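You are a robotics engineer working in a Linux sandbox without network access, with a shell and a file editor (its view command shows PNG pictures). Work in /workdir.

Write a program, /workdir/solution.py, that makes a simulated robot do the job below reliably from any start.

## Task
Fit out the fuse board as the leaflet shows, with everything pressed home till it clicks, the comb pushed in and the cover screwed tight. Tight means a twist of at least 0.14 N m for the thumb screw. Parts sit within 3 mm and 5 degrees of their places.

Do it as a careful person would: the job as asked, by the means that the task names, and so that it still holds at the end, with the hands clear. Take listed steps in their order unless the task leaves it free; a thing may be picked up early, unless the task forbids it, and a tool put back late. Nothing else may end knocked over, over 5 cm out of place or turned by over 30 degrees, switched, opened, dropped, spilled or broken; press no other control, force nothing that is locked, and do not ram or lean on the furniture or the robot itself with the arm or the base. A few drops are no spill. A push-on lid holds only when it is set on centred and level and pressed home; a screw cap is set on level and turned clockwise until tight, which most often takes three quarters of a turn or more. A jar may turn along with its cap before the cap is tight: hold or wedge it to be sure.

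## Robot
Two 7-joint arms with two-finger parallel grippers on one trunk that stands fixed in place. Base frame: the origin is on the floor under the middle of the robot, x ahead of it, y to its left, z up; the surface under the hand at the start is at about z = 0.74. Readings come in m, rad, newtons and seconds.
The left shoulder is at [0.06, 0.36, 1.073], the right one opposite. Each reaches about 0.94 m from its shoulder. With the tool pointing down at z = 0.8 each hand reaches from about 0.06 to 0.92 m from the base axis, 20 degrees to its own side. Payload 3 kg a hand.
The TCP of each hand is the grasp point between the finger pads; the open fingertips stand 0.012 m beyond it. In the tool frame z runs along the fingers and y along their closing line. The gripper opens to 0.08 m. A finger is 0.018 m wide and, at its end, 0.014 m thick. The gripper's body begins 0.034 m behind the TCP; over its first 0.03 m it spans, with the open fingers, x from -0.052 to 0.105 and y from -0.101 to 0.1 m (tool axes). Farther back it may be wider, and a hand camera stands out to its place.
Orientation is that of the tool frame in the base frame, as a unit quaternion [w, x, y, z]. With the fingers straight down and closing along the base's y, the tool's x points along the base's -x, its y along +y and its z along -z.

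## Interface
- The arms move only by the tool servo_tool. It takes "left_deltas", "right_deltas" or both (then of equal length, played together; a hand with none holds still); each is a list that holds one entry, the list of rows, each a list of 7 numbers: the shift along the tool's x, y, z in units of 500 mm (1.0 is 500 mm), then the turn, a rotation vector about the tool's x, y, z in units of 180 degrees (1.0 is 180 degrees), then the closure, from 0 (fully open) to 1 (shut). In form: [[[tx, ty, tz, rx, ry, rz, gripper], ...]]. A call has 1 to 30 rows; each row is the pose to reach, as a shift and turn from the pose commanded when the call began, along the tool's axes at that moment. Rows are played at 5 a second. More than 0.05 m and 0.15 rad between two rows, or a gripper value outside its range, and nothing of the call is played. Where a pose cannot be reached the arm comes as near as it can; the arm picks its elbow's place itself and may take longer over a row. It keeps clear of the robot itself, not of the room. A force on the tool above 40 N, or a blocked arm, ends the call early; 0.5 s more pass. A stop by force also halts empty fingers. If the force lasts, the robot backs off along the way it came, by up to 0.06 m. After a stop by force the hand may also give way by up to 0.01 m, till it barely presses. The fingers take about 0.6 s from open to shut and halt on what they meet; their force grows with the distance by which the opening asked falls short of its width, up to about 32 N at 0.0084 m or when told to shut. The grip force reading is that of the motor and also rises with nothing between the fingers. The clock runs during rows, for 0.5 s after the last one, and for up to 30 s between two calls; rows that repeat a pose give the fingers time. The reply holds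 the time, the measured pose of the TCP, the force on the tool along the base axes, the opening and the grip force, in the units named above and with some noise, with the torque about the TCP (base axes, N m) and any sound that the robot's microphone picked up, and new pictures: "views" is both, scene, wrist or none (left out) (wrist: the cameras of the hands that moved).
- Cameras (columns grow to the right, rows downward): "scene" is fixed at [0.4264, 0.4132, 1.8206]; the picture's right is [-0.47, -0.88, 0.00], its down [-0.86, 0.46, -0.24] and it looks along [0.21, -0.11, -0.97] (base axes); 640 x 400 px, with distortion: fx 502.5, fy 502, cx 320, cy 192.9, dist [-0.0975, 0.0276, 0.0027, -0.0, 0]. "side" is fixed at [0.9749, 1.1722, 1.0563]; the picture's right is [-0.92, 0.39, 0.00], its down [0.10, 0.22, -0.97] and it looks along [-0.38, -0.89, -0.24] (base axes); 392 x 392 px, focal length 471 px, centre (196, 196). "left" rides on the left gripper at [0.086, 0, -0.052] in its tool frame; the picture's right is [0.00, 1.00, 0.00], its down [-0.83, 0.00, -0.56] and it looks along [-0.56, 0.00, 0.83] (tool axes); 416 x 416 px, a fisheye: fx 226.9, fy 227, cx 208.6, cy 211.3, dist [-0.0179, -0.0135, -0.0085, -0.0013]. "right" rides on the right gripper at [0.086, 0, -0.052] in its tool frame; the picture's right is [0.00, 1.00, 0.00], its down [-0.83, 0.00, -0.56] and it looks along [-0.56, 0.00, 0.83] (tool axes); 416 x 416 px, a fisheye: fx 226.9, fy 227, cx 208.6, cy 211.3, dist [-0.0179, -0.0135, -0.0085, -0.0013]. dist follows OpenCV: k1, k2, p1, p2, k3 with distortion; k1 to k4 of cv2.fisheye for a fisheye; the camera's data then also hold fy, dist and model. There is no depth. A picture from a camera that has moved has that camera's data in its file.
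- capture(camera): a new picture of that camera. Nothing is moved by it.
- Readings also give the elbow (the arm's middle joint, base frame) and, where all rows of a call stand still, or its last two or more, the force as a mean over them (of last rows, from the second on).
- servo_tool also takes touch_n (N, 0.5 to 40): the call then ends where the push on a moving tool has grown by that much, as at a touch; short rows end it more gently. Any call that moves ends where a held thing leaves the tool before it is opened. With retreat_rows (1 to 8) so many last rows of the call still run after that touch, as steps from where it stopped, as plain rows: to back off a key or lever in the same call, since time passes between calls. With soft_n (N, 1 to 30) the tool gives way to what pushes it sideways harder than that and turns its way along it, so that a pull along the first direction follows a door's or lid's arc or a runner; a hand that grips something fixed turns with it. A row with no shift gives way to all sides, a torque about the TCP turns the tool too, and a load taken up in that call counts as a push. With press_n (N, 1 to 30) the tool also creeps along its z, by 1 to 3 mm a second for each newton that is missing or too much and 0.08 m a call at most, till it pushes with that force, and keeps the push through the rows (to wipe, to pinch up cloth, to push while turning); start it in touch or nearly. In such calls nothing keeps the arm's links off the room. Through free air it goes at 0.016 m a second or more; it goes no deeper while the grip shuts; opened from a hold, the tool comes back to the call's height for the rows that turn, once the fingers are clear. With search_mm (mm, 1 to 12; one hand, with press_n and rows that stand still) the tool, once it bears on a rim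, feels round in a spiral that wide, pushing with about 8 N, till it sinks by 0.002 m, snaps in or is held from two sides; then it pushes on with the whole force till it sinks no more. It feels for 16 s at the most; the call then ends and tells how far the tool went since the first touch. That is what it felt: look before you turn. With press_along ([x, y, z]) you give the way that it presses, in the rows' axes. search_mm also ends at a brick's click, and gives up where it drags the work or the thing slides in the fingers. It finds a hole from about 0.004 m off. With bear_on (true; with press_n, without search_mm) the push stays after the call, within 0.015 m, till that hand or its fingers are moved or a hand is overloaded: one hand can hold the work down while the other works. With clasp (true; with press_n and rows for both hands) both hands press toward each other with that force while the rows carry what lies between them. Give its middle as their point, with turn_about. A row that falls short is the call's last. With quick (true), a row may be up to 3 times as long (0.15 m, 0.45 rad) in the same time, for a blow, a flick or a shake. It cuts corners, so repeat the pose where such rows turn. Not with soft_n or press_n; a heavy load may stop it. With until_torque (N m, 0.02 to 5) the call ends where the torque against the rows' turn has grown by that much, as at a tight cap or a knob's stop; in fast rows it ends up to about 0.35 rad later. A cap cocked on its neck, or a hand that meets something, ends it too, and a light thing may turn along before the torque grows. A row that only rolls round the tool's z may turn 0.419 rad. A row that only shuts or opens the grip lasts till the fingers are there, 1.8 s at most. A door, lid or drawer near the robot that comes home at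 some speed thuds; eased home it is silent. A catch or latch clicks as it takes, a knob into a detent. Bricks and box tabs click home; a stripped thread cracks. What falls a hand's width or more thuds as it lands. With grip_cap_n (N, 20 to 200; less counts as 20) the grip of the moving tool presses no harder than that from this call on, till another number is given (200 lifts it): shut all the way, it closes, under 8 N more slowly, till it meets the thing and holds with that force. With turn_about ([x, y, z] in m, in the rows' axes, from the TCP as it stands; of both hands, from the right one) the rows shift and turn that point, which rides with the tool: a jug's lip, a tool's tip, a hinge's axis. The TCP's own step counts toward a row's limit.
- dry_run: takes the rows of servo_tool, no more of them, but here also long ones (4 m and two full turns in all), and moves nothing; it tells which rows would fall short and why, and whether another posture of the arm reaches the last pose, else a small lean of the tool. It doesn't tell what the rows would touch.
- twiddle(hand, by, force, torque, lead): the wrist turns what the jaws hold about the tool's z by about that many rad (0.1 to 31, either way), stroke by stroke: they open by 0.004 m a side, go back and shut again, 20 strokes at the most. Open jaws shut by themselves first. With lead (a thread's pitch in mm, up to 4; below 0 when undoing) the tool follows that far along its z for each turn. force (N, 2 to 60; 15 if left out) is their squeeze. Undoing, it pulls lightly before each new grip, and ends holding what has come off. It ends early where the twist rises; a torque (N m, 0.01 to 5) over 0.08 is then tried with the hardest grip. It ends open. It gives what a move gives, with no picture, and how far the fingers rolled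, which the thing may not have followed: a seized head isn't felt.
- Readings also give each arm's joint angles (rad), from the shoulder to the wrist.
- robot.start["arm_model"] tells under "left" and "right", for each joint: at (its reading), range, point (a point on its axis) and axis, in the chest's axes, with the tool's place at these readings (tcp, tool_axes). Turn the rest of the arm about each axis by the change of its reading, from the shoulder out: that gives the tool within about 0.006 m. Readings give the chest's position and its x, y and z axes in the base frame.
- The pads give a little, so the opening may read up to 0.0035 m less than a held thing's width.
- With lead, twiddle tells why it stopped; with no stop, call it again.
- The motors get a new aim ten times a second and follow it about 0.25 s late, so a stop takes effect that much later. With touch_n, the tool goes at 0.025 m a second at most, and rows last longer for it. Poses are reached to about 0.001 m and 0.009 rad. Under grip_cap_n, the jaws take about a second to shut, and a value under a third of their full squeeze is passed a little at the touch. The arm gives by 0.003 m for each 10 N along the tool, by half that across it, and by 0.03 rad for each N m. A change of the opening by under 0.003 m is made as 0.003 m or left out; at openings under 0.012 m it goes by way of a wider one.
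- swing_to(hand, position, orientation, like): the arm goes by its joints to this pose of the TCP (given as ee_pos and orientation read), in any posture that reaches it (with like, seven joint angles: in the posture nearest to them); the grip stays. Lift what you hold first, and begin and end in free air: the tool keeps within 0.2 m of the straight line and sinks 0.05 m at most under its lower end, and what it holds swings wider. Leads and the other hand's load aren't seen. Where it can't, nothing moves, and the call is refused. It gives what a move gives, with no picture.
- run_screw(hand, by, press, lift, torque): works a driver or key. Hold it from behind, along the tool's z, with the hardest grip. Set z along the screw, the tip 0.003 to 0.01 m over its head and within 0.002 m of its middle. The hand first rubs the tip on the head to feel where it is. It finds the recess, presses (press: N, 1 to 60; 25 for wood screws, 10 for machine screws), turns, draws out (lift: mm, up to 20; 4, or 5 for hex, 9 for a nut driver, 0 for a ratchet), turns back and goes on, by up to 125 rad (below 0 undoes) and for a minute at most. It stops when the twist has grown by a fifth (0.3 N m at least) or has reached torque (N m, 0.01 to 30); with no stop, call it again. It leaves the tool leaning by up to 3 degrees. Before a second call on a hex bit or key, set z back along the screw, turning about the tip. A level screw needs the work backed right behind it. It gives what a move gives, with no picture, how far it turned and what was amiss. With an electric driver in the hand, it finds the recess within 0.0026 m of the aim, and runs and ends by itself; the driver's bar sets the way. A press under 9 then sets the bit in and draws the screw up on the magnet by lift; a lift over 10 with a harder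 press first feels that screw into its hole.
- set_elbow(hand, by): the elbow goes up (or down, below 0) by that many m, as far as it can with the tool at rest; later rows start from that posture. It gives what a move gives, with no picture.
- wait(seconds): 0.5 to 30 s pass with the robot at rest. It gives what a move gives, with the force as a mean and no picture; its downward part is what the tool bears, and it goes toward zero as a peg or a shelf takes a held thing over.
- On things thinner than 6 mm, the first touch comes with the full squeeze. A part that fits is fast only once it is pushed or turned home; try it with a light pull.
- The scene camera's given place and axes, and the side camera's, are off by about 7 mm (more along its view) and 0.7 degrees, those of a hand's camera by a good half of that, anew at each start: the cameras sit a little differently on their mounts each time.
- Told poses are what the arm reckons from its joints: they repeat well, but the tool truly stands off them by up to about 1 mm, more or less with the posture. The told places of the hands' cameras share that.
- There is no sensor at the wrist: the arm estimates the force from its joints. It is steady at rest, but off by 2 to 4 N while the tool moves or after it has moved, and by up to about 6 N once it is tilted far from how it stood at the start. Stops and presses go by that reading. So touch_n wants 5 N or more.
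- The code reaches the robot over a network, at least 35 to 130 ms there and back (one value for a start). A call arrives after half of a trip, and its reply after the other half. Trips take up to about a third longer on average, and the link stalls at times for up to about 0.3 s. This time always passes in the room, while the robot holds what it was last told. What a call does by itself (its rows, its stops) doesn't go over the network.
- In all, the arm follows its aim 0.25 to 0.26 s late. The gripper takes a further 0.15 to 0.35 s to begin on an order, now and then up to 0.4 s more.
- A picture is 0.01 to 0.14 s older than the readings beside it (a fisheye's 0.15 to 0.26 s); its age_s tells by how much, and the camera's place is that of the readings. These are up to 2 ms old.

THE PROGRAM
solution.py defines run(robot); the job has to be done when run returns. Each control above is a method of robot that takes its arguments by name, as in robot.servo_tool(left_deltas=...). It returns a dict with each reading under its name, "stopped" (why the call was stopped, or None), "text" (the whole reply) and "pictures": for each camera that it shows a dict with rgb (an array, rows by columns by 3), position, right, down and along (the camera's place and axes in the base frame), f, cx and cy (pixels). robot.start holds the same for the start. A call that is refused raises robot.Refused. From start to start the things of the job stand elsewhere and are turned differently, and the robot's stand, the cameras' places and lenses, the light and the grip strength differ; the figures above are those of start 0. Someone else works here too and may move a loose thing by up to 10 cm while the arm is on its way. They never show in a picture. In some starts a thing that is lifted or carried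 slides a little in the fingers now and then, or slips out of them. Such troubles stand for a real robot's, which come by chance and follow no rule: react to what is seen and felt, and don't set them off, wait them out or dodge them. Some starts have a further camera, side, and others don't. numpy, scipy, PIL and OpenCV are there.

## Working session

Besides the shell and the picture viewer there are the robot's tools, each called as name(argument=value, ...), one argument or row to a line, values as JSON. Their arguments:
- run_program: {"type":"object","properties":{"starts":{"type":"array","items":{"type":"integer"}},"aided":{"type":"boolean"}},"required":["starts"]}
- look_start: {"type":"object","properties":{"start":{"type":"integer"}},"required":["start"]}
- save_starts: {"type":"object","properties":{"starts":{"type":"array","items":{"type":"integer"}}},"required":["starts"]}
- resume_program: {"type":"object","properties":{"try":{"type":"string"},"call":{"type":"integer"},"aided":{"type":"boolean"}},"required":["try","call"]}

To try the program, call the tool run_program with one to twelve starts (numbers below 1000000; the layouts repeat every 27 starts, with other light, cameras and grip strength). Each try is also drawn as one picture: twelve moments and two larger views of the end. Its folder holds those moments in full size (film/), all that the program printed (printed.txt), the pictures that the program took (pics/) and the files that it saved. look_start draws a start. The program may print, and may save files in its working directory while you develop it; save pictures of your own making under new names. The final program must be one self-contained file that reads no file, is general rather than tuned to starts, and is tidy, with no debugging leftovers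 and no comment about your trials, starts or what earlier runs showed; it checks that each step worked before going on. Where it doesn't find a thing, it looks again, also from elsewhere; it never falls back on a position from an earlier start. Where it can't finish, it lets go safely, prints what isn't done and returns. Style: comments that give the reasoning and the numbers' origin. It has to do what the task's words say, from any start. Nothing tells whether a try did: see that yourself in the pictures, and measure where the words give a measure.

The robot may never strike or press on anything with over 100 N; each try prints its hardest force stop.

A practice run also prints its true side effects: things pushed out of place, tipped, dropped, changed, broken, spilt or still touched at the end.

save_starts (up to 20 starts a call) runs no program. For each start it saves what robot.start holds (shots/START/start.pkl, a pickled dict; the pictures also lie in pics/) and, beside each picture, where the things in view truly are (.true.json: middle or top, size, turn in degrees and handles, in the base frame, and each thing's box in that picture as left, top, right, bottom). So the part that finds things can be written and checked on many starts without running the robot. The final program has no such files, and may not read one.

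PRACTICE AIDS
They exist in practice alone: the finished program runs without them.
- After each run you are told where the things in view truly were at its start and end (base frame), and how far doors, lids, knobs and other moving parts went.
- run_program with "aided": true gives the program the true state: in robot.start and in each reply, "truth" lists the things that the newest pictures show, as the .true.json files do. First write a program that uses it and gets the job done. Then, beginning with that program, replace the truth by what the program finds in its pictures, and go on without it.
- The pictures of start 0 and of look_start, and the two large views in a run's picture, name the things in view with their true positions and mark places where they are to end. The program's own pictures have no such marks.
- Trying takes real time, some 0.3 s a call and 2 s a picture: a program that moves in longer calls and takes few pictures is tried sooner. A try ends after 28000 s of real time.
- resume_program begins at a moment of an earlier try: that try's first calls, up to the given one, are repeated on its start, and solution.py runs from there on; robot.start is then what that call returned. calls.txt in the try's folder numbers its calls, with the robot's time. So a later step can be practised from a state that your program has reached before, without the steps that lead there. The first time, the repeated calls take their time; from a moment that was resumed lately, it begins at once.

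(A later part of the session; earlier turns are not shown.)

```bash
cd /workdir; cat src/60_arm.py src/65_kit.py
```

```text
# --------------------------------------------------------------------------------------
# The arms.
# --------------------------------------------------------------------------------------

DOWN = spin(y=np.pi)  # the tool with its fingers straight down and its camera toward -x
LET_GO = 2.5 * MM  # each finger's way when it lets go


class Setback(Exception):
    """A step did not go as planned. The job looks again and carries on from what it sees."""


class NoWay(Setback):
    """A pose cannot be reached, and the arm has not moved."""


class Arm:
    def __init__(self, robot, side):
        self.robot, self.side = robot, side
        model = robot.start["arm_model"][side]
        chest = pose(robot.start["chest position"], np.transpose(robot.start["chest axes"]))
        self.points = apply(chest, model["point"])
        self.axes = unit(np.array(model["axis"]) @ chest[:3, :3].T)
        self.zero = np.array(model["at"])
        self.limits = np.transpose(model["range"])
        self.zero_pose = chest @ pose(model["tcp"], np.transpose(model["tool_axes"]))
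        self.closure = 0.0
        self.clicked = False  # a part has snapped in, and has not popped out again
        self.read(robot.start)

    def read(self, reply):
        def reading(name):
            return np.array(reply[f"{self.side}_{name}"])

        self.pose = pose(reading("ee_pos"), Rotation.from_quat(np.roll(reading("orientation"), -1)).as_matrix())
        self.joints, self.opening, self.force = reading("joint angles"), float(reading("opening")), reading("force")
        for sound in re.findall("snap|pop", " ".join(re.findall("heard:.*", reply["text"]))):
            self.clicked = sound == "snap"
        return reply["stopped"]

    def forward(self, joints):
        """The tool's pose, and a point and the direction of each joint's axis."""
        T, points, axes = np.eye(4), [], []
        turns = Rotation.from_rotvec(self.axes * (joints - self.zero)[:, None]).as_matrix()
        for point, axis, turn in zip(self.points, self.axes, turns):
            points.append(apply(T, point))
            axes.append(T[:3, :3] @ axis)
            T = T @ pose(point - turn @ point, turn)
        return T @ self.zero_pose, np.array(points), np.array(axes)

    def posture(self, goal):
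        """Joint angles for this pose with the elbow up, or None if a joint nears its limit."""
        reach = goal[:2, 3] - self.points[0, :2]
        bearing = np.arctan2(reach[1], reach[0])
        sense = self.axes[0, 2]
        upright = Rotation.align_vectors([-UP], [goal[:3, 2]])[0].as_matrix() @ goal[:3, :3]
        joints = np.array([sense * bearing, 0.3, 0, 2.0, 0, 0.85, sense * (bearing - heading(pose(turn=upright) @ DOWN))])
        for _ in range(25):
            T, points, axes = self.forward(joints)
            error = np.r_[goal[:3, 3] - T[:3, 3], 0.3 * turn_of(goal @ inverse(T))]
            if abs(error).max() < 0.3 * MM:
                middle = self.limits[:, 6].mean()
                joints[6] = middle + wrap(joints[6] - middle)
                inside = (joints > self.limits[0] + 0.08) & (joints < self.limits[1] - 0.08)
                # Below 0.55 rad the elbow is nearly stretched, and the arm loses its reach.
                return joints if inside.all() and joints[3] > 0.55 else None
            rates = np.c_[np.cross(axes, T[:3, 3] - points), 0.3 * axes].T * (1, 1, 0.3, 1, 1, 1, 1)
            step = rates.T @ np.linalg.solve(rates @ rates.T + 1e-4 * np.eye(6), error) * (1, 1, 0.3, 1, 1, 1, 1)
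            joints = joints + step / max(1, abs(step).max() / 0.4)
        return None

    def play(self, poses, **options):
        """Sends poses as rows, and returns why they stopped early, if they did.

        The rows count from the measured pose, which takes out any sag.
        """
        steps = [inverse(self.pose) @ T for T in poses]
        rows = [[*(D[:3, 3] / 0.5).tolist(), *(turn_of(D) / np.pi).tolist(), self.closure] for D in steps]
        stopped = self.read(self.robot.servo_tool(**{f"{self.side}_deltas": [rows]}, **options))
        if stopped and "left the tool" in stopped:
            self.grip(0)  # gives the fingers the time to show that they are empty
            raise Setback("the part has slipped out of the fingers")
        return stopped

    def follow(self, poses, stride=0.04, **options):
        """Goes through the poses in straight lines, `stride` a row. Returns why it stopped early."""
        rows, last = [], self.pose
        for T in poses:
            turn = turn_of(T @ inverse(last))
            count = int(max(np.linalg.norm(T[:3, 3] - last[:3, 3]) / stride, np.linalg.norm(turn) / 0.13)) + 1
            for share in np.arange(1, count + 1) / count:
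                rows.append(pose(last[:3, 3] + share * (T[:3, 3] - last[:3, 3]), (spin(*turn * share) @ last)[:3, :3]))
            last = T
        # The last pose is repeated so that the arm is at rest for readings and pictures. Calls
        # are kept to 20 rows: a row's turn, at most 0.13 rad each, cannot pass half a circle.
        rows.append(last)
        for first in range(0, len(rows), 20):
            stopped = self.play(rows[first:first + 20], **options)
            if stopped:
                return stopped
        return None

    def move(self, *poses, stride=0.04, **options):
        """A move through free air, which has to arrive."""
        stopped = self.follow(poses, stride, **options)
        distance, angle = apart(self.pose, poses[-1])
        if stopped or distance > 6 * MM or angle > 4 * DEG:
            raise Setback(stopped or f"the {self.side} arm fell short")

    def set_opening(self, opening):
        """The fingers go to this opening during the next move."""
        self.closure = float(np.clip(1 - opening / 0.08, 0, 1))

    def grip(self, opening):
        self.set_opening(opening)
        self.play([self.pose] * 2)

    def seize(self, width):
        """Shuts the fingers. If they do not meet a thing of that width, they open again."""
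        opening, self.clicked = self.opening, False
        self.grip(0)
        note("gripped", self.side, opening=self.opening * 1e3, width=width * 1e3, force=self.force)
        # The pads give by about a millimetre.
        if abs(self.opening + MM - width) > 3 * MM:
            self.grip(opening)
        return self.closure == 1

    def release(self):
        """Opens shut fingers just far enough to come free."""
        if self.closure == 1:
            self.grip(self.opening + MM + 2 * LET_GO)

    def press(self, force):
        """Pushes down that hard, and gives way sideways so that the work is not dragged along."""
        self.play([self.pose] * 8, press_n=force, press_along=(-self.pose[2, :3]).tolist(), soft_n=2)
        self.ease()

    def feel_round(self, width):
        """Feels for the opening that a part bears beside, in a spiral of that many millimetres."""
        self.play([self.pose] * 2, press_n=8, press_along=(-self.pose[2, :3]).tolist(), search_mm=width)
        self.ease()

    def wipe(self, step):
        """Makes a slow, level step while bearing on something with 6 N."""
        self.play([shift(*share * step) @ self.pose for share in np.linspace(-0.3, 1, 24).clip(0)],
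                  press_n=6, press_along=(-self.pose[2, :3]).tolist())

    def ease(self):
        """Takes back most of a push, so that the hand does not lunge. The arm gives 0.3 mm a newton."""
        self.play([shift(z=0.3 * MM * max(self.force[2] - 4, 0)) @ self.pose] * 2)

    def twiddle(self, by, torque, pitch):
        """Turns a knob. Returns how far, and whether it came to a stop at that torque."""
        reply = self.robot.twiddle(hand=self.side, by=by, torque=torque, lead=pitch)
        stopped = self.read(reply)
        self.set_opening(self.opening)
        return reply["fingers rolled"], "rose to the torque" in (stopped or "")

    def route(self, goal):
        """Poses on the straight line to the goal, turned the way that the joints can follow."""
        joints = self.posture(goal)
        if joints is None:
            raise NoWay("a pose is out of reach")
        count = int(max(apart(self.pose, goal)[0] / 0.039, abs(joints - self.joints).max() / 0.11)) + 1
        return [pose(self.pose[:3, 3] + share * (goal[:3, 3] - self.pose[:3, 3]),
                     self.forward(self.joints + share * (joints - self.joints))[0][:3, :3])
                for share in np.arange(1, count) / count] + [goal]


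# --------------------------------------------------------------------------------------
# The parts: where they go, and where they can be held.
# --------------------------------------------------------------------------------------

# Points all over a finger's pad, in the tool frame.
PAD = np.array([(x, 0, z) for x in np.linspace(-7.5, 7.5, 6) for z in np.linspace(-6.5, 10.5, 9)]) * MM
HALF_TURNS = [spin(), spin(z=np.pi), spin(y=np.pi), spin(x=np.pi)]


def shift_mm(x=0.0, y=0.0, z=0.0):
    return shift(x * MM, y * MM, z * MM)


def tipped(angle, edge):
    """Tips a part toward the box's front by this many degrees, about its foot's edge at this y."""
    return shift_mm(y=edge) @ spin(x=angle * DEG) @ shift_mm(y=-edge)


class Faces:
    """Two opposite faces of a part, across an axis: those of a block, given in millimetres."""

    def __init__(self, axis, *extents, turn=0.0, cost=0.0):
        self.low, self.high = np.transpose(extents) * MM
        self.frame, self.cost = spin(z=turn), cost
        self.closing = self.frame[:3, axis]
        self.width = self.high[axis] - self.low[axis]
        middle, half = (self.low + self.high) / 2, (self.high - self.low) / 2
        # Places for the TCP: dense near the borders, where the depth of the grip is decided.
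        outward = [np.r_[0, h / 3, h * 0.6, h + np.array([-8, -5, -2, 1, 3.5, 6.5, 8.5]) * MM].clip(0) for h in half]
        offsets = [np.unique(np.round(np.r_[-d, d] / (0.5 * MM))) * 0.5 * MM for d in outward]
        offsets[axis] = [0]
        self.points = apply(self.frame, middle + np.array(list(itertools.product(*offsets))))

    def axes(self, ahead, side, lean):
        """The axes of a tool that closes on the faces and is leant from the direction nearest to `ahead`."""
        along, closing = unit(ahead - (ahead @ self.closing) * self.closing), side * self.closing
        return np.c_[np.cross(closing, along), closing, along] @ spin(y=lean)[:3, :3]

    def costs(self, axes, shape):
        """For a tool with these axes at each of the places: low if much of its pad is on the faces,
        and if its fingers stay clear of what stands out beyond them, like a flange."""
        pad = (self.points[:, None] + PAD @ axes.T) @ self.frame[:3, :3]
        contact = ((pad > self.low) & (pad < self.high)).all(2).mean(1)
        beyond = abs((shape.points - self.points[0]) @ self.closing) - self.width / 2
        points = (shape.points[(beyond > 0.7 * MM) & (beyond < 30 * MM)] - self.points[:, None]) @ axes
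        clearance = np.maximum(abs(points[..., 0]) - 9 * MM, points[..., 2] - 12 * MM).min(1, initial=1)
        costs = 3 * (1 - np.sqrt(contact)) + 4 * (contact < 0.15) + np.maximum(0, 3 * MM - clearance) / (2 * MM)
        return np.where((contact > 0.1) & (clearance > 0.8 * MM), costs, np.inf)


class Thing:
    loose = False  # whether it may be taken out of the way
    lies = FACES[:1]  # the ways in which it can lie on a flat top

    def __init__(self, name, shape):
        self.name, self.shape = name, shape
        self.pose = None  # in the base frame; None while it is not known
        self.guess = None  # while it is lost: the pose at which to look for it first
        self.not_at = []  # places where it was looked for in vain

    def middle(self):
        return apply(self.guess if self.pose is None else self.pose, self.shape.middle)

    def lose(self, why):
        """Forgets the pose, and gives the Setback to raise."""
        self.guess, self.pose, self.not_at = self.pose, None, []
        return Setback(f"the {self.name} {why}")


class Part(Thing):
    """A thing to be fitted. `seat` is its place in the box; lengths here are in millimetres."""

    loose = True
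    lies = FACES
    turns = HALF_TURNS[:1]  # about its middle, that leave it the same
    keyed = True  # whether its turn about the vertical matters
    clicks = True
    resting = 0, 0, 1.5  # from its seat, where it stays when it is put in but not yet pushed home
    leeway = 2.5, 2.5, 2.5  # around the way from there to the seat
    entries = [(0, spin())]  # cost and pose, counted from there, where it may be let go
    poise = 5  # that high above, it is still clear of all that it could catch on
    aside = 0  # it comes down that far to the right, clear of its neighbour
    rests = [(0, spin())]  # cost and turn of each way to set it down from which it can be fitted
    lendable = True  # whether there is room on it for both hands

    def __init__(self, name, kind, shape, box, seat, faces):
        super().__init__(name, shape)
        self.kind, self.box, self.seat, self.faces = kind, box, shift_mm(*seat), faces
        middle = shift(z=shape.middle[2])
        self.twins = [middle @ turn @ inverse(middle) for turn in self.turns]
        self.home = False
        self.drags = 0  # since it was last gripped
        self.tried = []  # tool poses at which it could not be gripped or put down

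    def place(self):
        """Where it rests in the box, in the base frame."""
        return self.box.pose @ self.seat @ shift_mm(*self.resting)

    def offset(self):
        """The part's pose in the frame of its seat, for the twin that fits best."""
        T = inverse(self.box.pose @ self.seat) @ self.pose
        return max((T @ twin for twin in self.twins), key=np.trace)

    def is_in_place(self):
        offset, half = self.offset(), np.array(self.resting) / 2
        straight = np.linalg.norm(turn_of(offset)[:3 if self.keyed else 2]) < 5 * DEG
        return straight and (abs(offset[:3, 3] / MM - half) < abs(half) + self.leeway).all()

    def failures(self, tool):
        """How often things went wrong with the tool at about this pose."""
        return sum(distance < self.shape.radius + 0.01 and angle < 15 * DEG
                   for distance, angle in (apart(T, tool) for T in self.tried))

    def join_box(self):
        """The part is home: from now on it is a piece of the box, and helps to measure it."""
        box = self.box
        box.shape = Shape(box.shape.solids + [shifted(s, self.seat[:3, 3]) for s in self.shape.solids], 4)
        self.home, self.pose, self.guess = True, None, None


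# `thumb` is how the fingertips press a part: the height, the tool's turn, and the opening.

class Bar(Part):
    turns = HALF_TURNS[:2]
    thumb = 22.5, 90, 36
    # Upright, the hand's body often meets the leaflet. A bar that is let go tipped by less
    # than 28 degrees falls back onto its foot.
    entries = [(angle / 7, tipped(angle, -6)) for angle in (0, 6, 11, 16, 20)]

    def __init__(self, name, colour, box, x):
        faces = [Faces(1, span(0, 85), span(0, 12), (0, 15)), Faces(2, span(0, 80), span(0, 8.2), (0, 22.5))]
        super().__init__(name, name, bar_shape(colour), box, (x, 66, 4), faces)


class Plate(Part):
    turns = HALF_TURNS
    clicks = False
    resting, leeway = (0, 0, 0), (2.5, 2.5, 12)
    thumb = 25.5, 90, 16
    poise = 28
    # Held by its ends, it goes in until the fingertips are just above the wall.
    entries = [(height / 20, shift_mm(z=height)) for height in (0.5, 8, 11, 14)]

    def __init__(self, name, box, x):
        faces = [Faces(axis, span(0, 64), span(0, 11), (0, 25.5)) for axis in range(3)]
        super().__init__(name, "plate", plate_shape(), box, (x, 93.5, 8.5), faces)


class Breaker(Part):
    thumb = 49.3, 0, 51
    poise, aside = 7.5, 3

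    def __init__(self, name, colour, box, first, ways=1):
        xs = span(0, ways * PITCH - 0.35)
        faces = [Faces(1, xs, span(0, 44.85), (49.3, 67.4)), Faces(0, xs, span(0, 82), (5.5, 49.3), cost=1),
                 Faces(0, xs, span(0, 44.85), (30, 67.4), cost=1)]
        faces += [Faces(2, xs, span(side * 31.7, 18.6), (0, 49.3), cost=1) for side in SIDES]
        seat = way(first + (ways - 1) / 2), 0, 5.8
        super().__init__(name, (colour, ways), breaker_shape(colour, ways), box, seat, faces)


class Comb(Part):
    turns = HALF_TURNS[::2]
    lies = FACES + [spin(x=-35 * DEG), spin(x=-145 * DEG)]  # the last two: on the tips of its pins
    clicks = False
    # It is laid on the ribs where a finger still fits between its spine and the breakers.
    resting = 0, -22.5, 0
    entries = [(angle / 10, shift_mm(z=0.3) @ tipped(angle, -10.1)) for angle in (5, 10, 15)]

    def __init__(self, box):
        faces = [Faces(axis, span(0, 123.5), (-10.1, -2.4), (0, 16)) for axis in (1, 2)]
        super().__init__("comb", "comb", comb_shape(), box, (way(7), -38.6, 25.4), faces)


class Cover(Part):
    lies = FACES[:1]
    clicks = lendable = False
    resting, poise = (0, 0, 0), 33

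    def __init__(self, box):
        faces = [Faces(0, span(side * 118.85, 11.7), span(0, 42), (31, 47)) for side in SIDES]
        super().__init__("cover", "cover", cover_shape(), box, (0, 0, 33.5), faces)


class Plug(Part):
    turns = HALF_TURNS[:2]
    thumb = 17, 0, 10
    resting, poise, aside = (0, 0, 1), 7, 3

    def __init__(self, name, box, number):
        xs = span(0, 17.1)
        faces = [Faces(1, xs, span(0, 44.5), (7, 17)), Faces(1, xs, span(0, 51.6), (0, 17), cost=1),
                 Faces(0, xs, span(0, 44.5), (0, 17), cost=0.5), Faces(2, xs, span(0, 44.5), (0, 17))]
        super().__init__(name, "plug", plug_shape(), box, (way(number), 0, 59.5), faces)


class Screw(Part):
    turns = [spin(z=k * np.pi / 3) for k in range(6)]
    lies = FACES[:2] + [spin(x=69 * DEG)]  # the last one: on its tip and the knob's rim
    keyed = clicks = lendable = False
    resting, poise = (0, 0, 4.2), 14  # on the start of its thread, which is six turns of 0.7 mm long
    # Let go at up to 45 degrees from there, it falls onto its side.
    rests = [(abs(angle - 69) / 25, spin(x=angle * DEG) @ turn) for turn in turns for angle in (45, 69, 112)]

    def __init__(self, name, box, corner):
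        faces = [Faces(0, span(0, 19.6), span(0, 14), (20, 31.2), turn=k * np.pi / 6) for k in range(6)]
        super().__init__(name, "screw", screw_shape(), box, (*corner, 49.4), faces)


def leaflet_order(box):
    """The parts in the order of the leaflet's ten steps."""
    singles = enumerate(("yellow", "blue", "grey", "grey", "red", "green"), 5)
    return [Bar("neutral bar", "blue", box, -52), Bar("earth bar", "green", box, 52),
            Plate("left entry plate", box, -50), Plate("right entry plate", box, 50),
            Breaker("main switch", "red", box, 1, 2), Breaker("residual current switch", "blue", box, 3, 2),
            *(Breaker(f"{colour} breaker {number}", colour, box, number) for number, colour in singles),
            Comb(box), Cover(box),
            *(Plug(f"blanking plug {number}", box, number) for number in (11, 12)),
            *(Screw(f"thumb screw {number}", box, corner) for number, corner in enumerate(CORNERS, 1))]
```

```bash
cd /workdir; sed -n 1,290p src/80_job.py
```

```text
# --------------------------------------------------------------------------------------
# The job. Each step starts from what is known now, so a setback only costs a few more steps.
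# --------------------------------------------------------------------------------------

STEPS = 60  # for one part, before the job is given up; three are enough when all goes well
PUSH = 30  # N; the task says that push fits take up to about 25
TORQUE = 0.2  # N m; tight is 0.14, and the arm's estimate is good to about 0.04
THREAD_PITCH = 0.7  # mm
ROOMY = 60 * MM  # with that much turning room, the leaflet is no longer what is in the way of a grip
EMPTY = 1.5 * MM  # an opening under that holds nothing: the thinnest thing is a pin of 2.6 mm


class Job(Scene):
    def __init__(self, robot):
        super().__init__(robot)
        self.stalls = 0  # how often the part has not gone in since it was last gripped
        self.loans = 0  # how often it has been handed over since it was last picked up

    def work(self):
        for _ in range(2):
            if self.bench is None:
                self.attempt(self.survey)
        for part in self.parts if self.bench else []:
            for _ in range(STEPS):
                if not part.home:
                    self.attempt(self.step, part)
            if not part.home:
                return
            note("HOME", part.name, save=self)

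    def attempt(self, step, *arguments):
        """Notes what the hands still hold, brings them apart and above the things, and takes a step."""
        try:
            if self.held and self.arm.opening < EMPTY:
                self.held.pose = self.arm.pose @ self.in_hand
                self.held.lose("has slipped out")
                self.held = None
            if self.lent and self.helper.opening < EMPTY:
                self.lent.pose = self.helper.pose @ self.in_helper
                self.lent.lose("has slipped out")
                self.lent = None
            if self.held and self.arm.clicked:
                self.let_go(self.arm.pose @ self.in_hand)
            self.part_hands()
            self.rise()
            step(*arguments)
        except (Setback, self.robot.Refused) as setback:
            print(f"Setback: {setback}")

    def step(self, part):
        if self.lent:
            self.take_back(self.lent)
        elif self.box.pose is None:
            self.find_again(self.box)
        elif self.held:
            self.deliver(self.held is part and self.stalls < 2)
        elif part.pose is None:
            self.find_again(part)
        elif lost := [p for p in self.missing() if p.guess is not None]:
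            # Where it lies, it could be in the way. If it does not show now, its turn will come.
            self.review(lost[0].middle())
            lost[0].guess = None
        elif isinstance(part, Screw) and self.turning_room(self.box.pose) < 8 * MM:
            self.slide_box(18 * MM)
        elif part.is_in_place() and self.stalls < 2:
            self.finish(part)
        else:
            self.fetch(part)

    def stand_clear(self):
        """Sets down what the hands may still hold, and takes them well away from the work."""
        for _ in range(4):
            if self.lent:
                self.attempt(self.put_away, self.lent)
            elif self.held:
                self.attempt(self.deliver, False)
        self.attempt(self.rise, OVER_LEAFLET)

    # Fetching

    def is_in_box(self, part):
        return (abs(apply(inverse(self.box.pose), part.middle())[:2]) < self.box.shape.high[:2]).all()

    def fetch(self, part):
        """Picks up the part or, where another one is in the way, that one."""
        others = [p for p in self.known(part) if p.loose]
        strays = [p for p in others if self.is_in_box(p)]
        if strays:
            mover = strays[0]
            hold = plan(self, mover, anywhere(self, mover))
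        else:
            alike = [p for p in others if p.kind == part.kind and not self.is_in_box(part)]
            mover, hold = part, self.easiest([part] + alike)
        self.reserved = []
        self.take(mover, hold)

    def take(self, mover, hold):
        """Picks up a part with this Hold or, if others are in the way of it, the outermost of those."""
        for _ in range(3):
            if hold.blocker:
                hand = hand_shape(round(hold.opening / MM))
                self.reserved += [(hand, T @ hold.grasp) for T in (mover.pose @ hold.roll, hold.target)]
                mover = hold.blocker
                hold = plan(self, mover, anywhere(self, mover))
        if hold.grasp is None:
            # The hand goes down by touch, so at a pinch the fingertips may come to rest on something.
            hold = plan(self, mover, anywhere(self, mover), graze=2.5 * MM)
        note("plan", mover.name, hold=hold.width and (round(float(hold.cost), 1), mm(hold.grasp), round(hold.opening * 1e3), round(apart(hold.roll, np.eye(4))[1] / DEG), hold.blocker and hold.blocker.name))
        if hold.grasp is None or hold.blocker or len(mover.tried) > 2:
            return self.free(mover)
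        if isinstance(mover, Cover):
            self.look_at_box()  # the cover will hide it
        tool = mover.pose @ hold.roll @ hold.grasp
        try:
            self.pick(mover, hold)
        except Setback:
            mover.tried.append(tool)
            raise

    def easiest(self, alike):
        """Of parts that are alike, the first one swaps with the easiest. Returns its Hold."""
        part, holds = alike[0], []
        for other in alike:
            hold = plan(self, other, seats(part))
            if hold.cost > REGRIP:
                # For a handover, it is enough if the part can be lifted as it lies.
                lifted = [(HANDOVER, other.pose)] if other.lendable else []
                hold = plan(self, other, seats(part) + stopovers(self, other, other.rests) + lifted)
            holds.append(hold)
        hold, other = min(zip(holds, alike), key=lambda pair: pair[0].cost)
        part.pose, other.pose, part.tried, other.tried = other.pose, part.pose, other.tried, part.tried
        return hold._replace(blocker=other) if hold.blocker is part else hold

    def pick(self, part, hold):
        arm, views, planned, grasp = self.arm, [], part.pose, hold.roll @ hold.grasp
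        arm.set_opening(hold.opening)
        self.travel(self.above(part.pose @ grasp))
        for height in (25 * MM, 0):
            views.append(self.look())
            self.measure(part, views)
            if np.linalg.norm(apply(planned, part.shape.middle) - part.middle()) > 6 * MM:
                return  # too far off for the room that was planned with
            if self.descend(shift(z=height) @ part.pose @ grasp) > 2.5 * MM:
                raise part.lose("is not as free as it seemed")
        if not arm.seize(hold.width):
            raise part.lose("did not come between the fingers")
        self.held, self.in_hand, part.tried = part, inverse(hold.grasp), []
        self.stalls = self.loans = part.drags = 0

    def free(self, part):
        """Makes room round a part that cannot be gripped: it is wiped out of its corner with the
        fingertips or, if that gains too little near the leaflet, the box is drawn away from there."""
        tool, step, room = plan_drag(self, part)
        note("drag", part.name, tool=None if tool is None else mm(tool), step=None if tool is None else step * 1e3, room=room * 1e3)
        near = apply(inverse(self.leaflet.pose), part.middle())[1] > -0.13
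        if near and (room < 2 * MM or part.drags > 2) and self.turning_room(self.box.pose) < ROOMY:
            return self.slide_box(self.turning_room(self.box.pose) + 40 * MM)
        part.drags += 1
        if tool is None:
            raise part.lose("is out of the hand's reach where it seems to be")
        arm = self.arm
        arm.set_opening(0)
        try:
            self.travel(self.above(tool))
            if self.descend(shift(z=-6 * MM) @ tool, 6) < 12 * MM:
                arm.wipe(step)
                part.pose = shift(*step) @ part.pose
        finally:
            part.lose("has been dragged")
            part.tried = []

    # Turning a part round between the hands

    def part_hands(self):
        """Takes the hand that has no part away from the other one, and the idle right hand to its own side."""
        spare, other = (self.arm, self.helper) if self.lent else (self.helper, self.arm)
        offset = apply(inverse(spare.pose), other.pose[:3, 3])
        if np.linalg.norm(offset) < 0.13:
            spare.release()
            spare.follow([spare.pose @ shift(z=offset[2]) @ BACK])
        rest = shift(*self.helper.points[0, :2], OVER_LEAFLET) @ shift(0.3, -0.1) @ DOWN
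        if not self.lent and apart(spare.pose, rest)[0] > 0.05:
            spare.move(shift(z=OVER_LEAFLET - spare.pose[2, 3]) @ spare.pose)
            spare.move(*spare.route(rest))

    def lend(self, part, loan):
        """Lets the right hand take the held part."""
        helper, grasp = self.helper, inverse(self.in_hand)
        self.loans += 1
        T = meeting(self, grasp, loan.grasp)
        self.travel(T @ grasp)
        self.look()
        helper.set_opening(loan.opening)
        helper.move(*helper.route(T @ loan.grasp @ BACK))
        helper.move(T @ loan.grasp, touch_n=10)
        if not helper.seize(loan.width):
            raise Setback(f"the {part.name} did not come between the right hand's fingers")
        self.lent, self.in_helper, self.held, self.stalls = part, inverse(loan.grasp), None, 0

    def take_back(self, part):
        """Takes the part from the right hand with a grip that fits its place."""
        arm, helper, grasp = self.arm, self.helper, inverse(self.in_helper)
        hold = beside(part, final_ways(self, part), Hold(0, grasp, opening=helper.opening + MM + 2 * LET_GO))
        note("take back", hold=hold.width and (round(float(hold.cost), 1), mm(hold.grasp), round(hold.opening * 1e3)))
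        self.stalls += 1
        if hold.grasp is None or self.stalls > 3:
            return self.put_away(part)
        planned, views = meeting(self, hold.grasp, grasp), []
        arm.set_opening(hold.opening)
        self.travel(planned @ hold.grasp @ BACK)
        helper.move(*helper.route(planned @ grasp))
        things = self.solids() + [(hand_shape(round(helper.opening / MM)), helper.pose)]
        for back in (70 * MM, 28 * MM, 0):
            views.append(self.look())
            merit, T = self.find_held(Search(views, things), part.shape, helper.pose, helper.pose @ self.in_helper, LENT)
            note("lent", merit=merit, moved=mm(inverse(planned @ hold.grasp) @ T @ hold.grasp))
            snap(views, part.shape, T, things)
            if merit < FOUND:
                raise Setback(f"the {part.name} does not show in the right hand")
            self.in_helper = inverse(helper.pose) @ T
            distance, angle = apart(planned @ hold.grasp, T @ hold.grasp)
            if distance > 5 * MM or angle > 6 * DEG:
                return  # too far off for the room that was planned with
            arm.move(T @ hold.grasp @ shift(z=-back), touch_n=10)
        if not arm.seize(hold.width):
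            raise Setback(f"the {part.name} did not come between the fingers")
        self.held, self.in_hand, self.lent, self.stalls = part, inverse(hold.grasp), None, 0

    def put_away(self, part):
        """The right hand, upright, sets down what the left one cannot take back."""
        helper, room = self.helper, Room(self.known())
        part.pose = helper.pose @ self.in_helper
        for _, T in sorted(stopovers(self, part, [(0, DOWN @ self.in_helper)]), key=lambda target: target[0]):
            tool = T @ inverse(self.in_helper)
            if helper.posture(tool) is not None and room.cost(helper.opening + MM + 2 * LET_GO, tool) < BLOCKER:
                self.rise(OVER_LEAFLET)
                self.travel(self.viewpoint(self.arm.points[0] + (0.3, 0.1, 0), OVER_LEAFLET - BENCH, 0))
                helper.move(*helper.route(shift(z=helper.pose[2, 3] - tool[2, 3]) @ tool))
                helper.follow([shift(z=-3 * MM) @ tool], touch_n=6)
                helper.release()
                part.pose, self.lent, self.stalls = T, None, 0
                raise part.lose("could not be taken back, and has been set down")
        raise NoWay("the right hand has no place to set the part down")

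    # Delivering

    def deliver(self, into_box):
        """Takes the held part to its place or, if this grip does not allow that, to where it can get another."""
        part, arm = self.held, self.arm
        part.pose = arm.pose @ self.in_hand
        cost, target = self.best_target(seats(part) if into_box else [])
        fits = cost < np.inf
        if not fits:
            cost, target = self.best_target(stopovers(self, part, part.rests))
        if not fits and cost > HANDOVER and into_box and part.lendable and self.loans < 3:
            loan = plan_loan(self, part, Hold(0, inverse(self.in_hand), opening=arm.opening + MM + 2 * LET_GO))
            note("loan", hold=loan.width and (round(float(loan.cost), 1), mm(loan.grasp), round(loan.opening * 1e3)))
            if loan.grasp is not None:
                return self.lend(part, loan)
        if not fits:
            # As a last resort it is set down just as it hangs under the upright hand.
            target = self.best_target(anywhere(self, part) + stopovers(self, part, [(10, DOWN @ self.in_hand)]))[1]
        if target is None:
            raise NoWay(f"there is no place to set the {part.name} down")
        try:
            if fits:
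                self.insert(part, inverse(self.box.pose) @ target)
            else:
                self.set_down(part, target)
        except NoWay:
            part.tried.append(target @ inverse(self.in_hand))
            self.stalls += 1
            raise

    def best_target(self, targets):
        """The cheapest of several (cost, pose) for the part as it is held, with the hand's cost added."""
        room = Room(self.known(), tight=0.3 * MM)
        best = np.inf, None
        for cost, T in targets:
            tool = T @ inverse(self.in_hand)
            cost += lean_cost(tool[:3, :3]) + 2 * self.held.failures(tool)
            if cost < best[0]:
                crowding = room.cost(self.arm.opening + MM + 2 * LET_GO, tool)
                cost += np.inf if crowding >= BLOCKER else crowding + reach_cost(self, tool)
                if cost < best[0]:
                    best = cost, T
        return best
```

```bash
cd /workdir; sed -n 290,540p src/80_job.py
```

```text
    def let_go(self, T):
        """Opens the fingers a little. The part is expected to come to rest at this pose."""
        self.held.pose, self.held = T, None
        self.arm.release()
        self.rise()

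    def set_down(self, part, T):
        tool = T @ inverse(self.in_hand)
        self.travel(self.above(tool))
        self.look()
        if self.descend(shift(z=-3 * MM) @ tool, 6) > 8 * MM:
            self.reserved.append((part.shape, T))
            raise Setback(f"something is in the way of the {part.name}")
        T = self.arm.pose @ self.in_hand
        note("set down", part.name, at=mm(T))
        # It tips over onto the face that is nearest to the bench.
        lie = max(part.lies, key=lambda lie: lie[2, :3] @ T[2, :3])
        tilt = Rotation.align_vectors([UP], [T[:3, :3] @ lie[2, :3]])[0].as_matrix()
        self.let_go(on_spot(part.shape, apply(T, part.shape.middle) * (1, 1, 0), pose(turn=tilt) @ T))
        self.stalls = 0
        if np.trace(tilt) < 2.99:
            part.lose("has tipped over")

    def insert(self, part, entry):
        """Lowers the held part to `entry`, a pose in the box's frame, and lets it go there."""
        arm, box = self.arm, self.box

        def foot(T):
            return apply(T, part.shape.corners)[:, 2].min()

        def tool(x, z):
            return box.pose @ shift(x, 0, z) @ entry @ inverse(self.in_hand)

        def proud():
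            return foot(arm.pose @ self.in_hand) - foot(box.pose @ entry)

        fall = foot(box.pose @ entry) - part.place()[2, 3]
        self.travel(self.above(tool(part.aside * MM, 0)))
        views = []
        for x in (part.aside * MM, 0):
            views.append(self.look())
            if not isinstance(part, Cover):
                self.measure(box, views)
            # On the step to the side it may meet its neighbour a little early, which is a good guide.
            if self.descend(tool(x, part.poise * MM - fall)) > 3 * MM:
                raise self.stall(part)
        self.descend(tool(0, 0 if fall > 2 * MM else -4 * MM), 6)
        note("lowered", proud=proud() * 1e3, entry=mm(inverse(part.seat) @ entry), at=mm(inverse(part.place()) @ arm.pose @ self.in_hand))
        if proud() > 2.5 * MM:
            self.look()
            arm.feel_round(2.5)
            note("felt", proud=proud() * 1e3, at=mm(inverse(part.place()) @ arm.pose @ self.in_hand))
            if proud() > 2.5 * MM:
                raise self.stall(part)
            if part.aside and not arm.clicked:
                # Feeling round drags the box along, and takes the part along its row.
                self.measure(box, [self.look()])
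                self.descend(tool(0, 1.5 * MM))
                self.descend(tool(0, -4 * MM), 6)
        twin = max(part.twins, key=lambda twin: np.trace(inverse(part.seat) @ entry @ twin))
        if part.clicks and apart(entry @ twin, part.seat)[1] < DEG:
            arm.press(PUSH)
            note("pressed", clicked=arm.clicked)
        if isinstance(part, Cover):
            # Feeling round drags the box along; it now stands under the cover.
            box.pose = shift(*((arm.pose @ self.in_hand)[:3, 3] - part.place()[:3, 3]) * (1, 1, 0)) @ box.pose
        self.let_go(part.place() @ inverse(twin))

    def stall(self, part):
        """Counts a failure to go in. After the second one, the box is looked at from all sides."""
        self.stalls += 1
        if self.stalls > 1:
            self.box.lose("may not be as it seems")
        return Setback(f"the {part.name} did not go in")

    # Pushing home

    def finish(self, part):
        if isinstance(part, Screw):
            self.tighten(part)
        elif isinstance(part, Comb):
            self.push_comb(part)
        elif isinstance(part, Cover):
            self.check_cover(part)
        elif not self.arm.clicked:
            self.press_home(part)
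        part.join_box()
        self.stalls, self.arm.clicked = 0, False

    def hover(self, tools, opening):
        """Goes above the best of several poses in the box's frame, and returns that one."""
        room = Room([self.leaflet], tight=0.3 * MM)
        costs = [room.cost(opening, self.box.pose @ T) + reach_cost(self, self.box.pose @ T) for T in tools]
        if min(costs) >= BLOCKER:
            raise NoWay("the hand has no room over the box")
        self.arm.set_opening(opening)
        self.travel(self.above(self.box.pose @ tools[np.argmin(costs)]))
        return tools[np.argmin(costs)]

    def confirm(self, part, T):
        """Looks whether the part is at this pose in the box, and measures both."""
        views = [self.look()]
        part.pose = self.box.pose @ T
        self.measure(self.box, views)
        part.pose = self.box.pose @ T
        self.measure(part, views)
        note("confirm", part.name, offset=mm(part.offset()))
        if not part.is_in_place():
            raise part.lose("is not in its place")

    def press_home(self, part):
        """Presses a part down with the fingertips."""
        arm, box = self.arm, self.box
        height, turn, opening = part.thumb
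        T = inverse(box.pose) @ part.pose
        # The fingertips stand 12 mm beyond the TCP.
        tool = self.hover([part.seat @ shift_mm(part.aside / 2, 0, height + 12) @ spin(z=(turn + half) * DEG) @ DOWN
                           for half in (0, 180)], opening * MM)
        self.confirm(part, T)
        self.descend(shift(z=-5 * MM) @ box.pose @ tool, 6)
        note("touch", tool=mm(inverse(box.pose @ tool) @ arm.pose))
        if arm.pose[2, 3] > (box.pose @ tool)[2, 3] - 3 * MM:
            arm.press(PUSH)
        proud = arm.pose[2, 3] - (box.pose @ tool)[2, 3]
        note("fingertips", proud=proud * 1e3)
        self.rise()
        # A part that has clicked unheard lies 1.5 mm lower than one that has not.
        if not arm.clicked and not -2 * MM < proud < (0.5 if part.clicks else 1.5) * MM:
            self.stalls += 1
            raise part.lose("did not go home")

    def push_comb(self, comb):
        """Slides the comb along the ribs till its pins are in the breakers."""
        box = self.box
        T = inverse(box.pose) @ comb.pose
        # One finger goes down behind the comb and the other outside the wall. The hand leans
        # back from the toggles; its finger's outer face is then 34 mm ahead of the TCP.
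        tool = self.hover([shift_mm(way(7), -111, 35) @ spin(x=10 * DEG) @ spin(z=half) @ DOWN for half in (0, np.pi)],
                          40 * MM)
        self.confirm(comb, T)
        if self.descend(box.pose @ tool) > 3 * MM:
            raise comb.lose("is in the finger's way")
        self.descend(box.pose @ shift_mm(y=29) @ tool)
        note("pushed", at=mm(inverse(box.pose @ tool) @ self.arm.pose))
        self.descend(box.pose @ shift_mm(y=23) @ tool)
        self.rise()
        self.confirm(comb, comb.seat)
        if comb.offset()[1, 3] < -1.5 * MM:
            raise Setback("the comb is not fully in")

    def check_cover(self, cover):
        """With the cover counted as a piece of the box, pictures from both ends have to fit it."""
        box, shape = self.box, self.box.shape
        cover.join_box()
        try:
            self.look_at_box()
        except Setback:
            cover.guess = box.guess @ cover.seat
            raise
        finally:
            box.shape, cover.home = shape, False

    # The screws

    def turning_room(self, T):
        """With the box at this pose: the least room of a hand that turns over a corner of it.

        The hand's body sweeps a circle of 108 mm, 118 mm above the bench, that has to miss the
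        leaflet. Upright it reaches 0.8 m from the shoulder.
        """
        corners = apply(T, np.array([(x, y, 118) for x, y in CORNERS]) * MM)
        circle = np.array([spin(z=k * 10 * DEG)[:3, 0] for k in range(36)]) * 108 * MM
        swept = apply(inverse(self.leaflet.pose), (corners[:, None] + circle).reshape(-1, 3))
        reach = np.linalg.norm(corners[:, :2] - self.arm.points[0, :2], axis=1)
        return min(self.leaflet.shape.distances(swept).min(), 0.8 - reach.max())

    def slide_box(self, room):
        """Draws the box the shortest way to where it has this much turning room, or first clears that way."""
        arm, box = self.arm, self.box
        riders = [p for p in self.known() if p.loose and self.is_in_box(p)]
        others = [t for t in self.known(box, *riders)]

        def is_clear(step, relief):
            places = box.pose[:3, 3] + np.linspace(0.5, 1, 4)[:, None] * step[:3, 3]
            return relief.headroom(box.shape, box.pose[:3, :3], places).min() > -MM

        fixed = Relief([(t.shape, t.pose) for t in others if not t.loose or t.shape.radius > 0.1], 3 * MM)
        steps = sorted((shift_mm(x, y) for x, y in itertools.product(range(-150, 151, 5), repeat=2)),
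                       key=lambda T: np.linalg.norm(T[:2, 3]))
        step = next((T for T in steps if self.turning_room(T @ box.pose) > room and is_clear(T, fixed)
                     and self.bench.margin(apply(T @ box.pose, box.shape.corners[:8])).min() > 0), None)
        note("slide", step=None if step is None else mm(step), room=self.turning_room(box.pose) * 1e3)
        if step is None:
            raise Setback("there is no room to move the box")
        self.reserved = [(box.shape, step @ box.pose)]
        for other in others:
            if other.loose and not is_clear(step, Relief([(other.shape, other.pose)], 3 * MM)):
                if (hold := plan(self, other, anywhere(self, other))).grasp is not None:
                    return self.take(other, hold)
        # It is held by the noses of the breakers in the middle or, till they are in, by its front wall.
        filled = any(p.home for p in self.parts if isinstance(p, Breaker) and p.seat[0, 3] > 0)
        place, opening = (shift_mm(z=78.5), 56 * MM) if filled else (shift_mm(75, -93.5, 38), 16 * MM)
        tool = self.hover([place @ spin(z=half) @ DOWN for half in (0, np.pi)], opening)
        self.measure(box, [self.look()])
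        if self.descend(box.pose @ tool) > 2 * MM:
            raise box.lose("is not as free as it seemed")
        arm.grip(0)
        start = arm.pose
        try:
            self.descend(step @ start, 20)
        finally:
            box.pose = arm.pose @ inverse(start) @ box.pose
            box.pose = shift(*box.pose[:2, 3], BENCH) @ spin(z=heading(box.pose))
            for part in riders:
                part.pose = arm.pose @ inverse(start) @ part.pose
            arm.grip(opening)
        self.rise()
        self.look_at_box()

    def tighten(self, screw):
        arm, box = self.arm, self.box
        T = inverse(box.pose) @ screw.pose
        # The pads take the knob's upper 8 mm and end 6 mm above the cover.
        tool = self.hover([screw.seat @ shift_mm(z=35) @ spin(z=turn * DEG) @ DOWN for turn in range(0, 360, 45)], 28 * MM)
        self.confirm(screw, T)
        if self.descend(box.pose @ shift(z=screw.offset()[2, 3] / 2) @ tool) > 2 * MM:
            raise screw.lose("is in the fingers' way")
        # A stop counts when the next call, too, stops before it has made a whole stroke.
        stops, turned = 0, 0
        for _ in range(8):
            rolled, tight = arm.twiddle(25, TORQUE, THREAD_PITCH)
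            stops, turned = stops + 1 if tight and (not stops or rolled < 2) else int(tight), turned + rolled
            if stops == 2:
                break
        self.rise()
        if stops < 2:
            raise screw.lose("turns without getting tight")
        # After fewer than its six turns it may have jammed: then the picture has to show it low.
        if turned < 5 * 2 * np.pi:
            self.confirm(screw, screw.seat)


def run(robot):
    job = Job(robot)
    job.work()
    job.stand_clear()
    left = [part.name for part in job.parts if not part.home]
    print("Not done: " + ", ".join(left) if left else "The fuse board is fitted out.")
```

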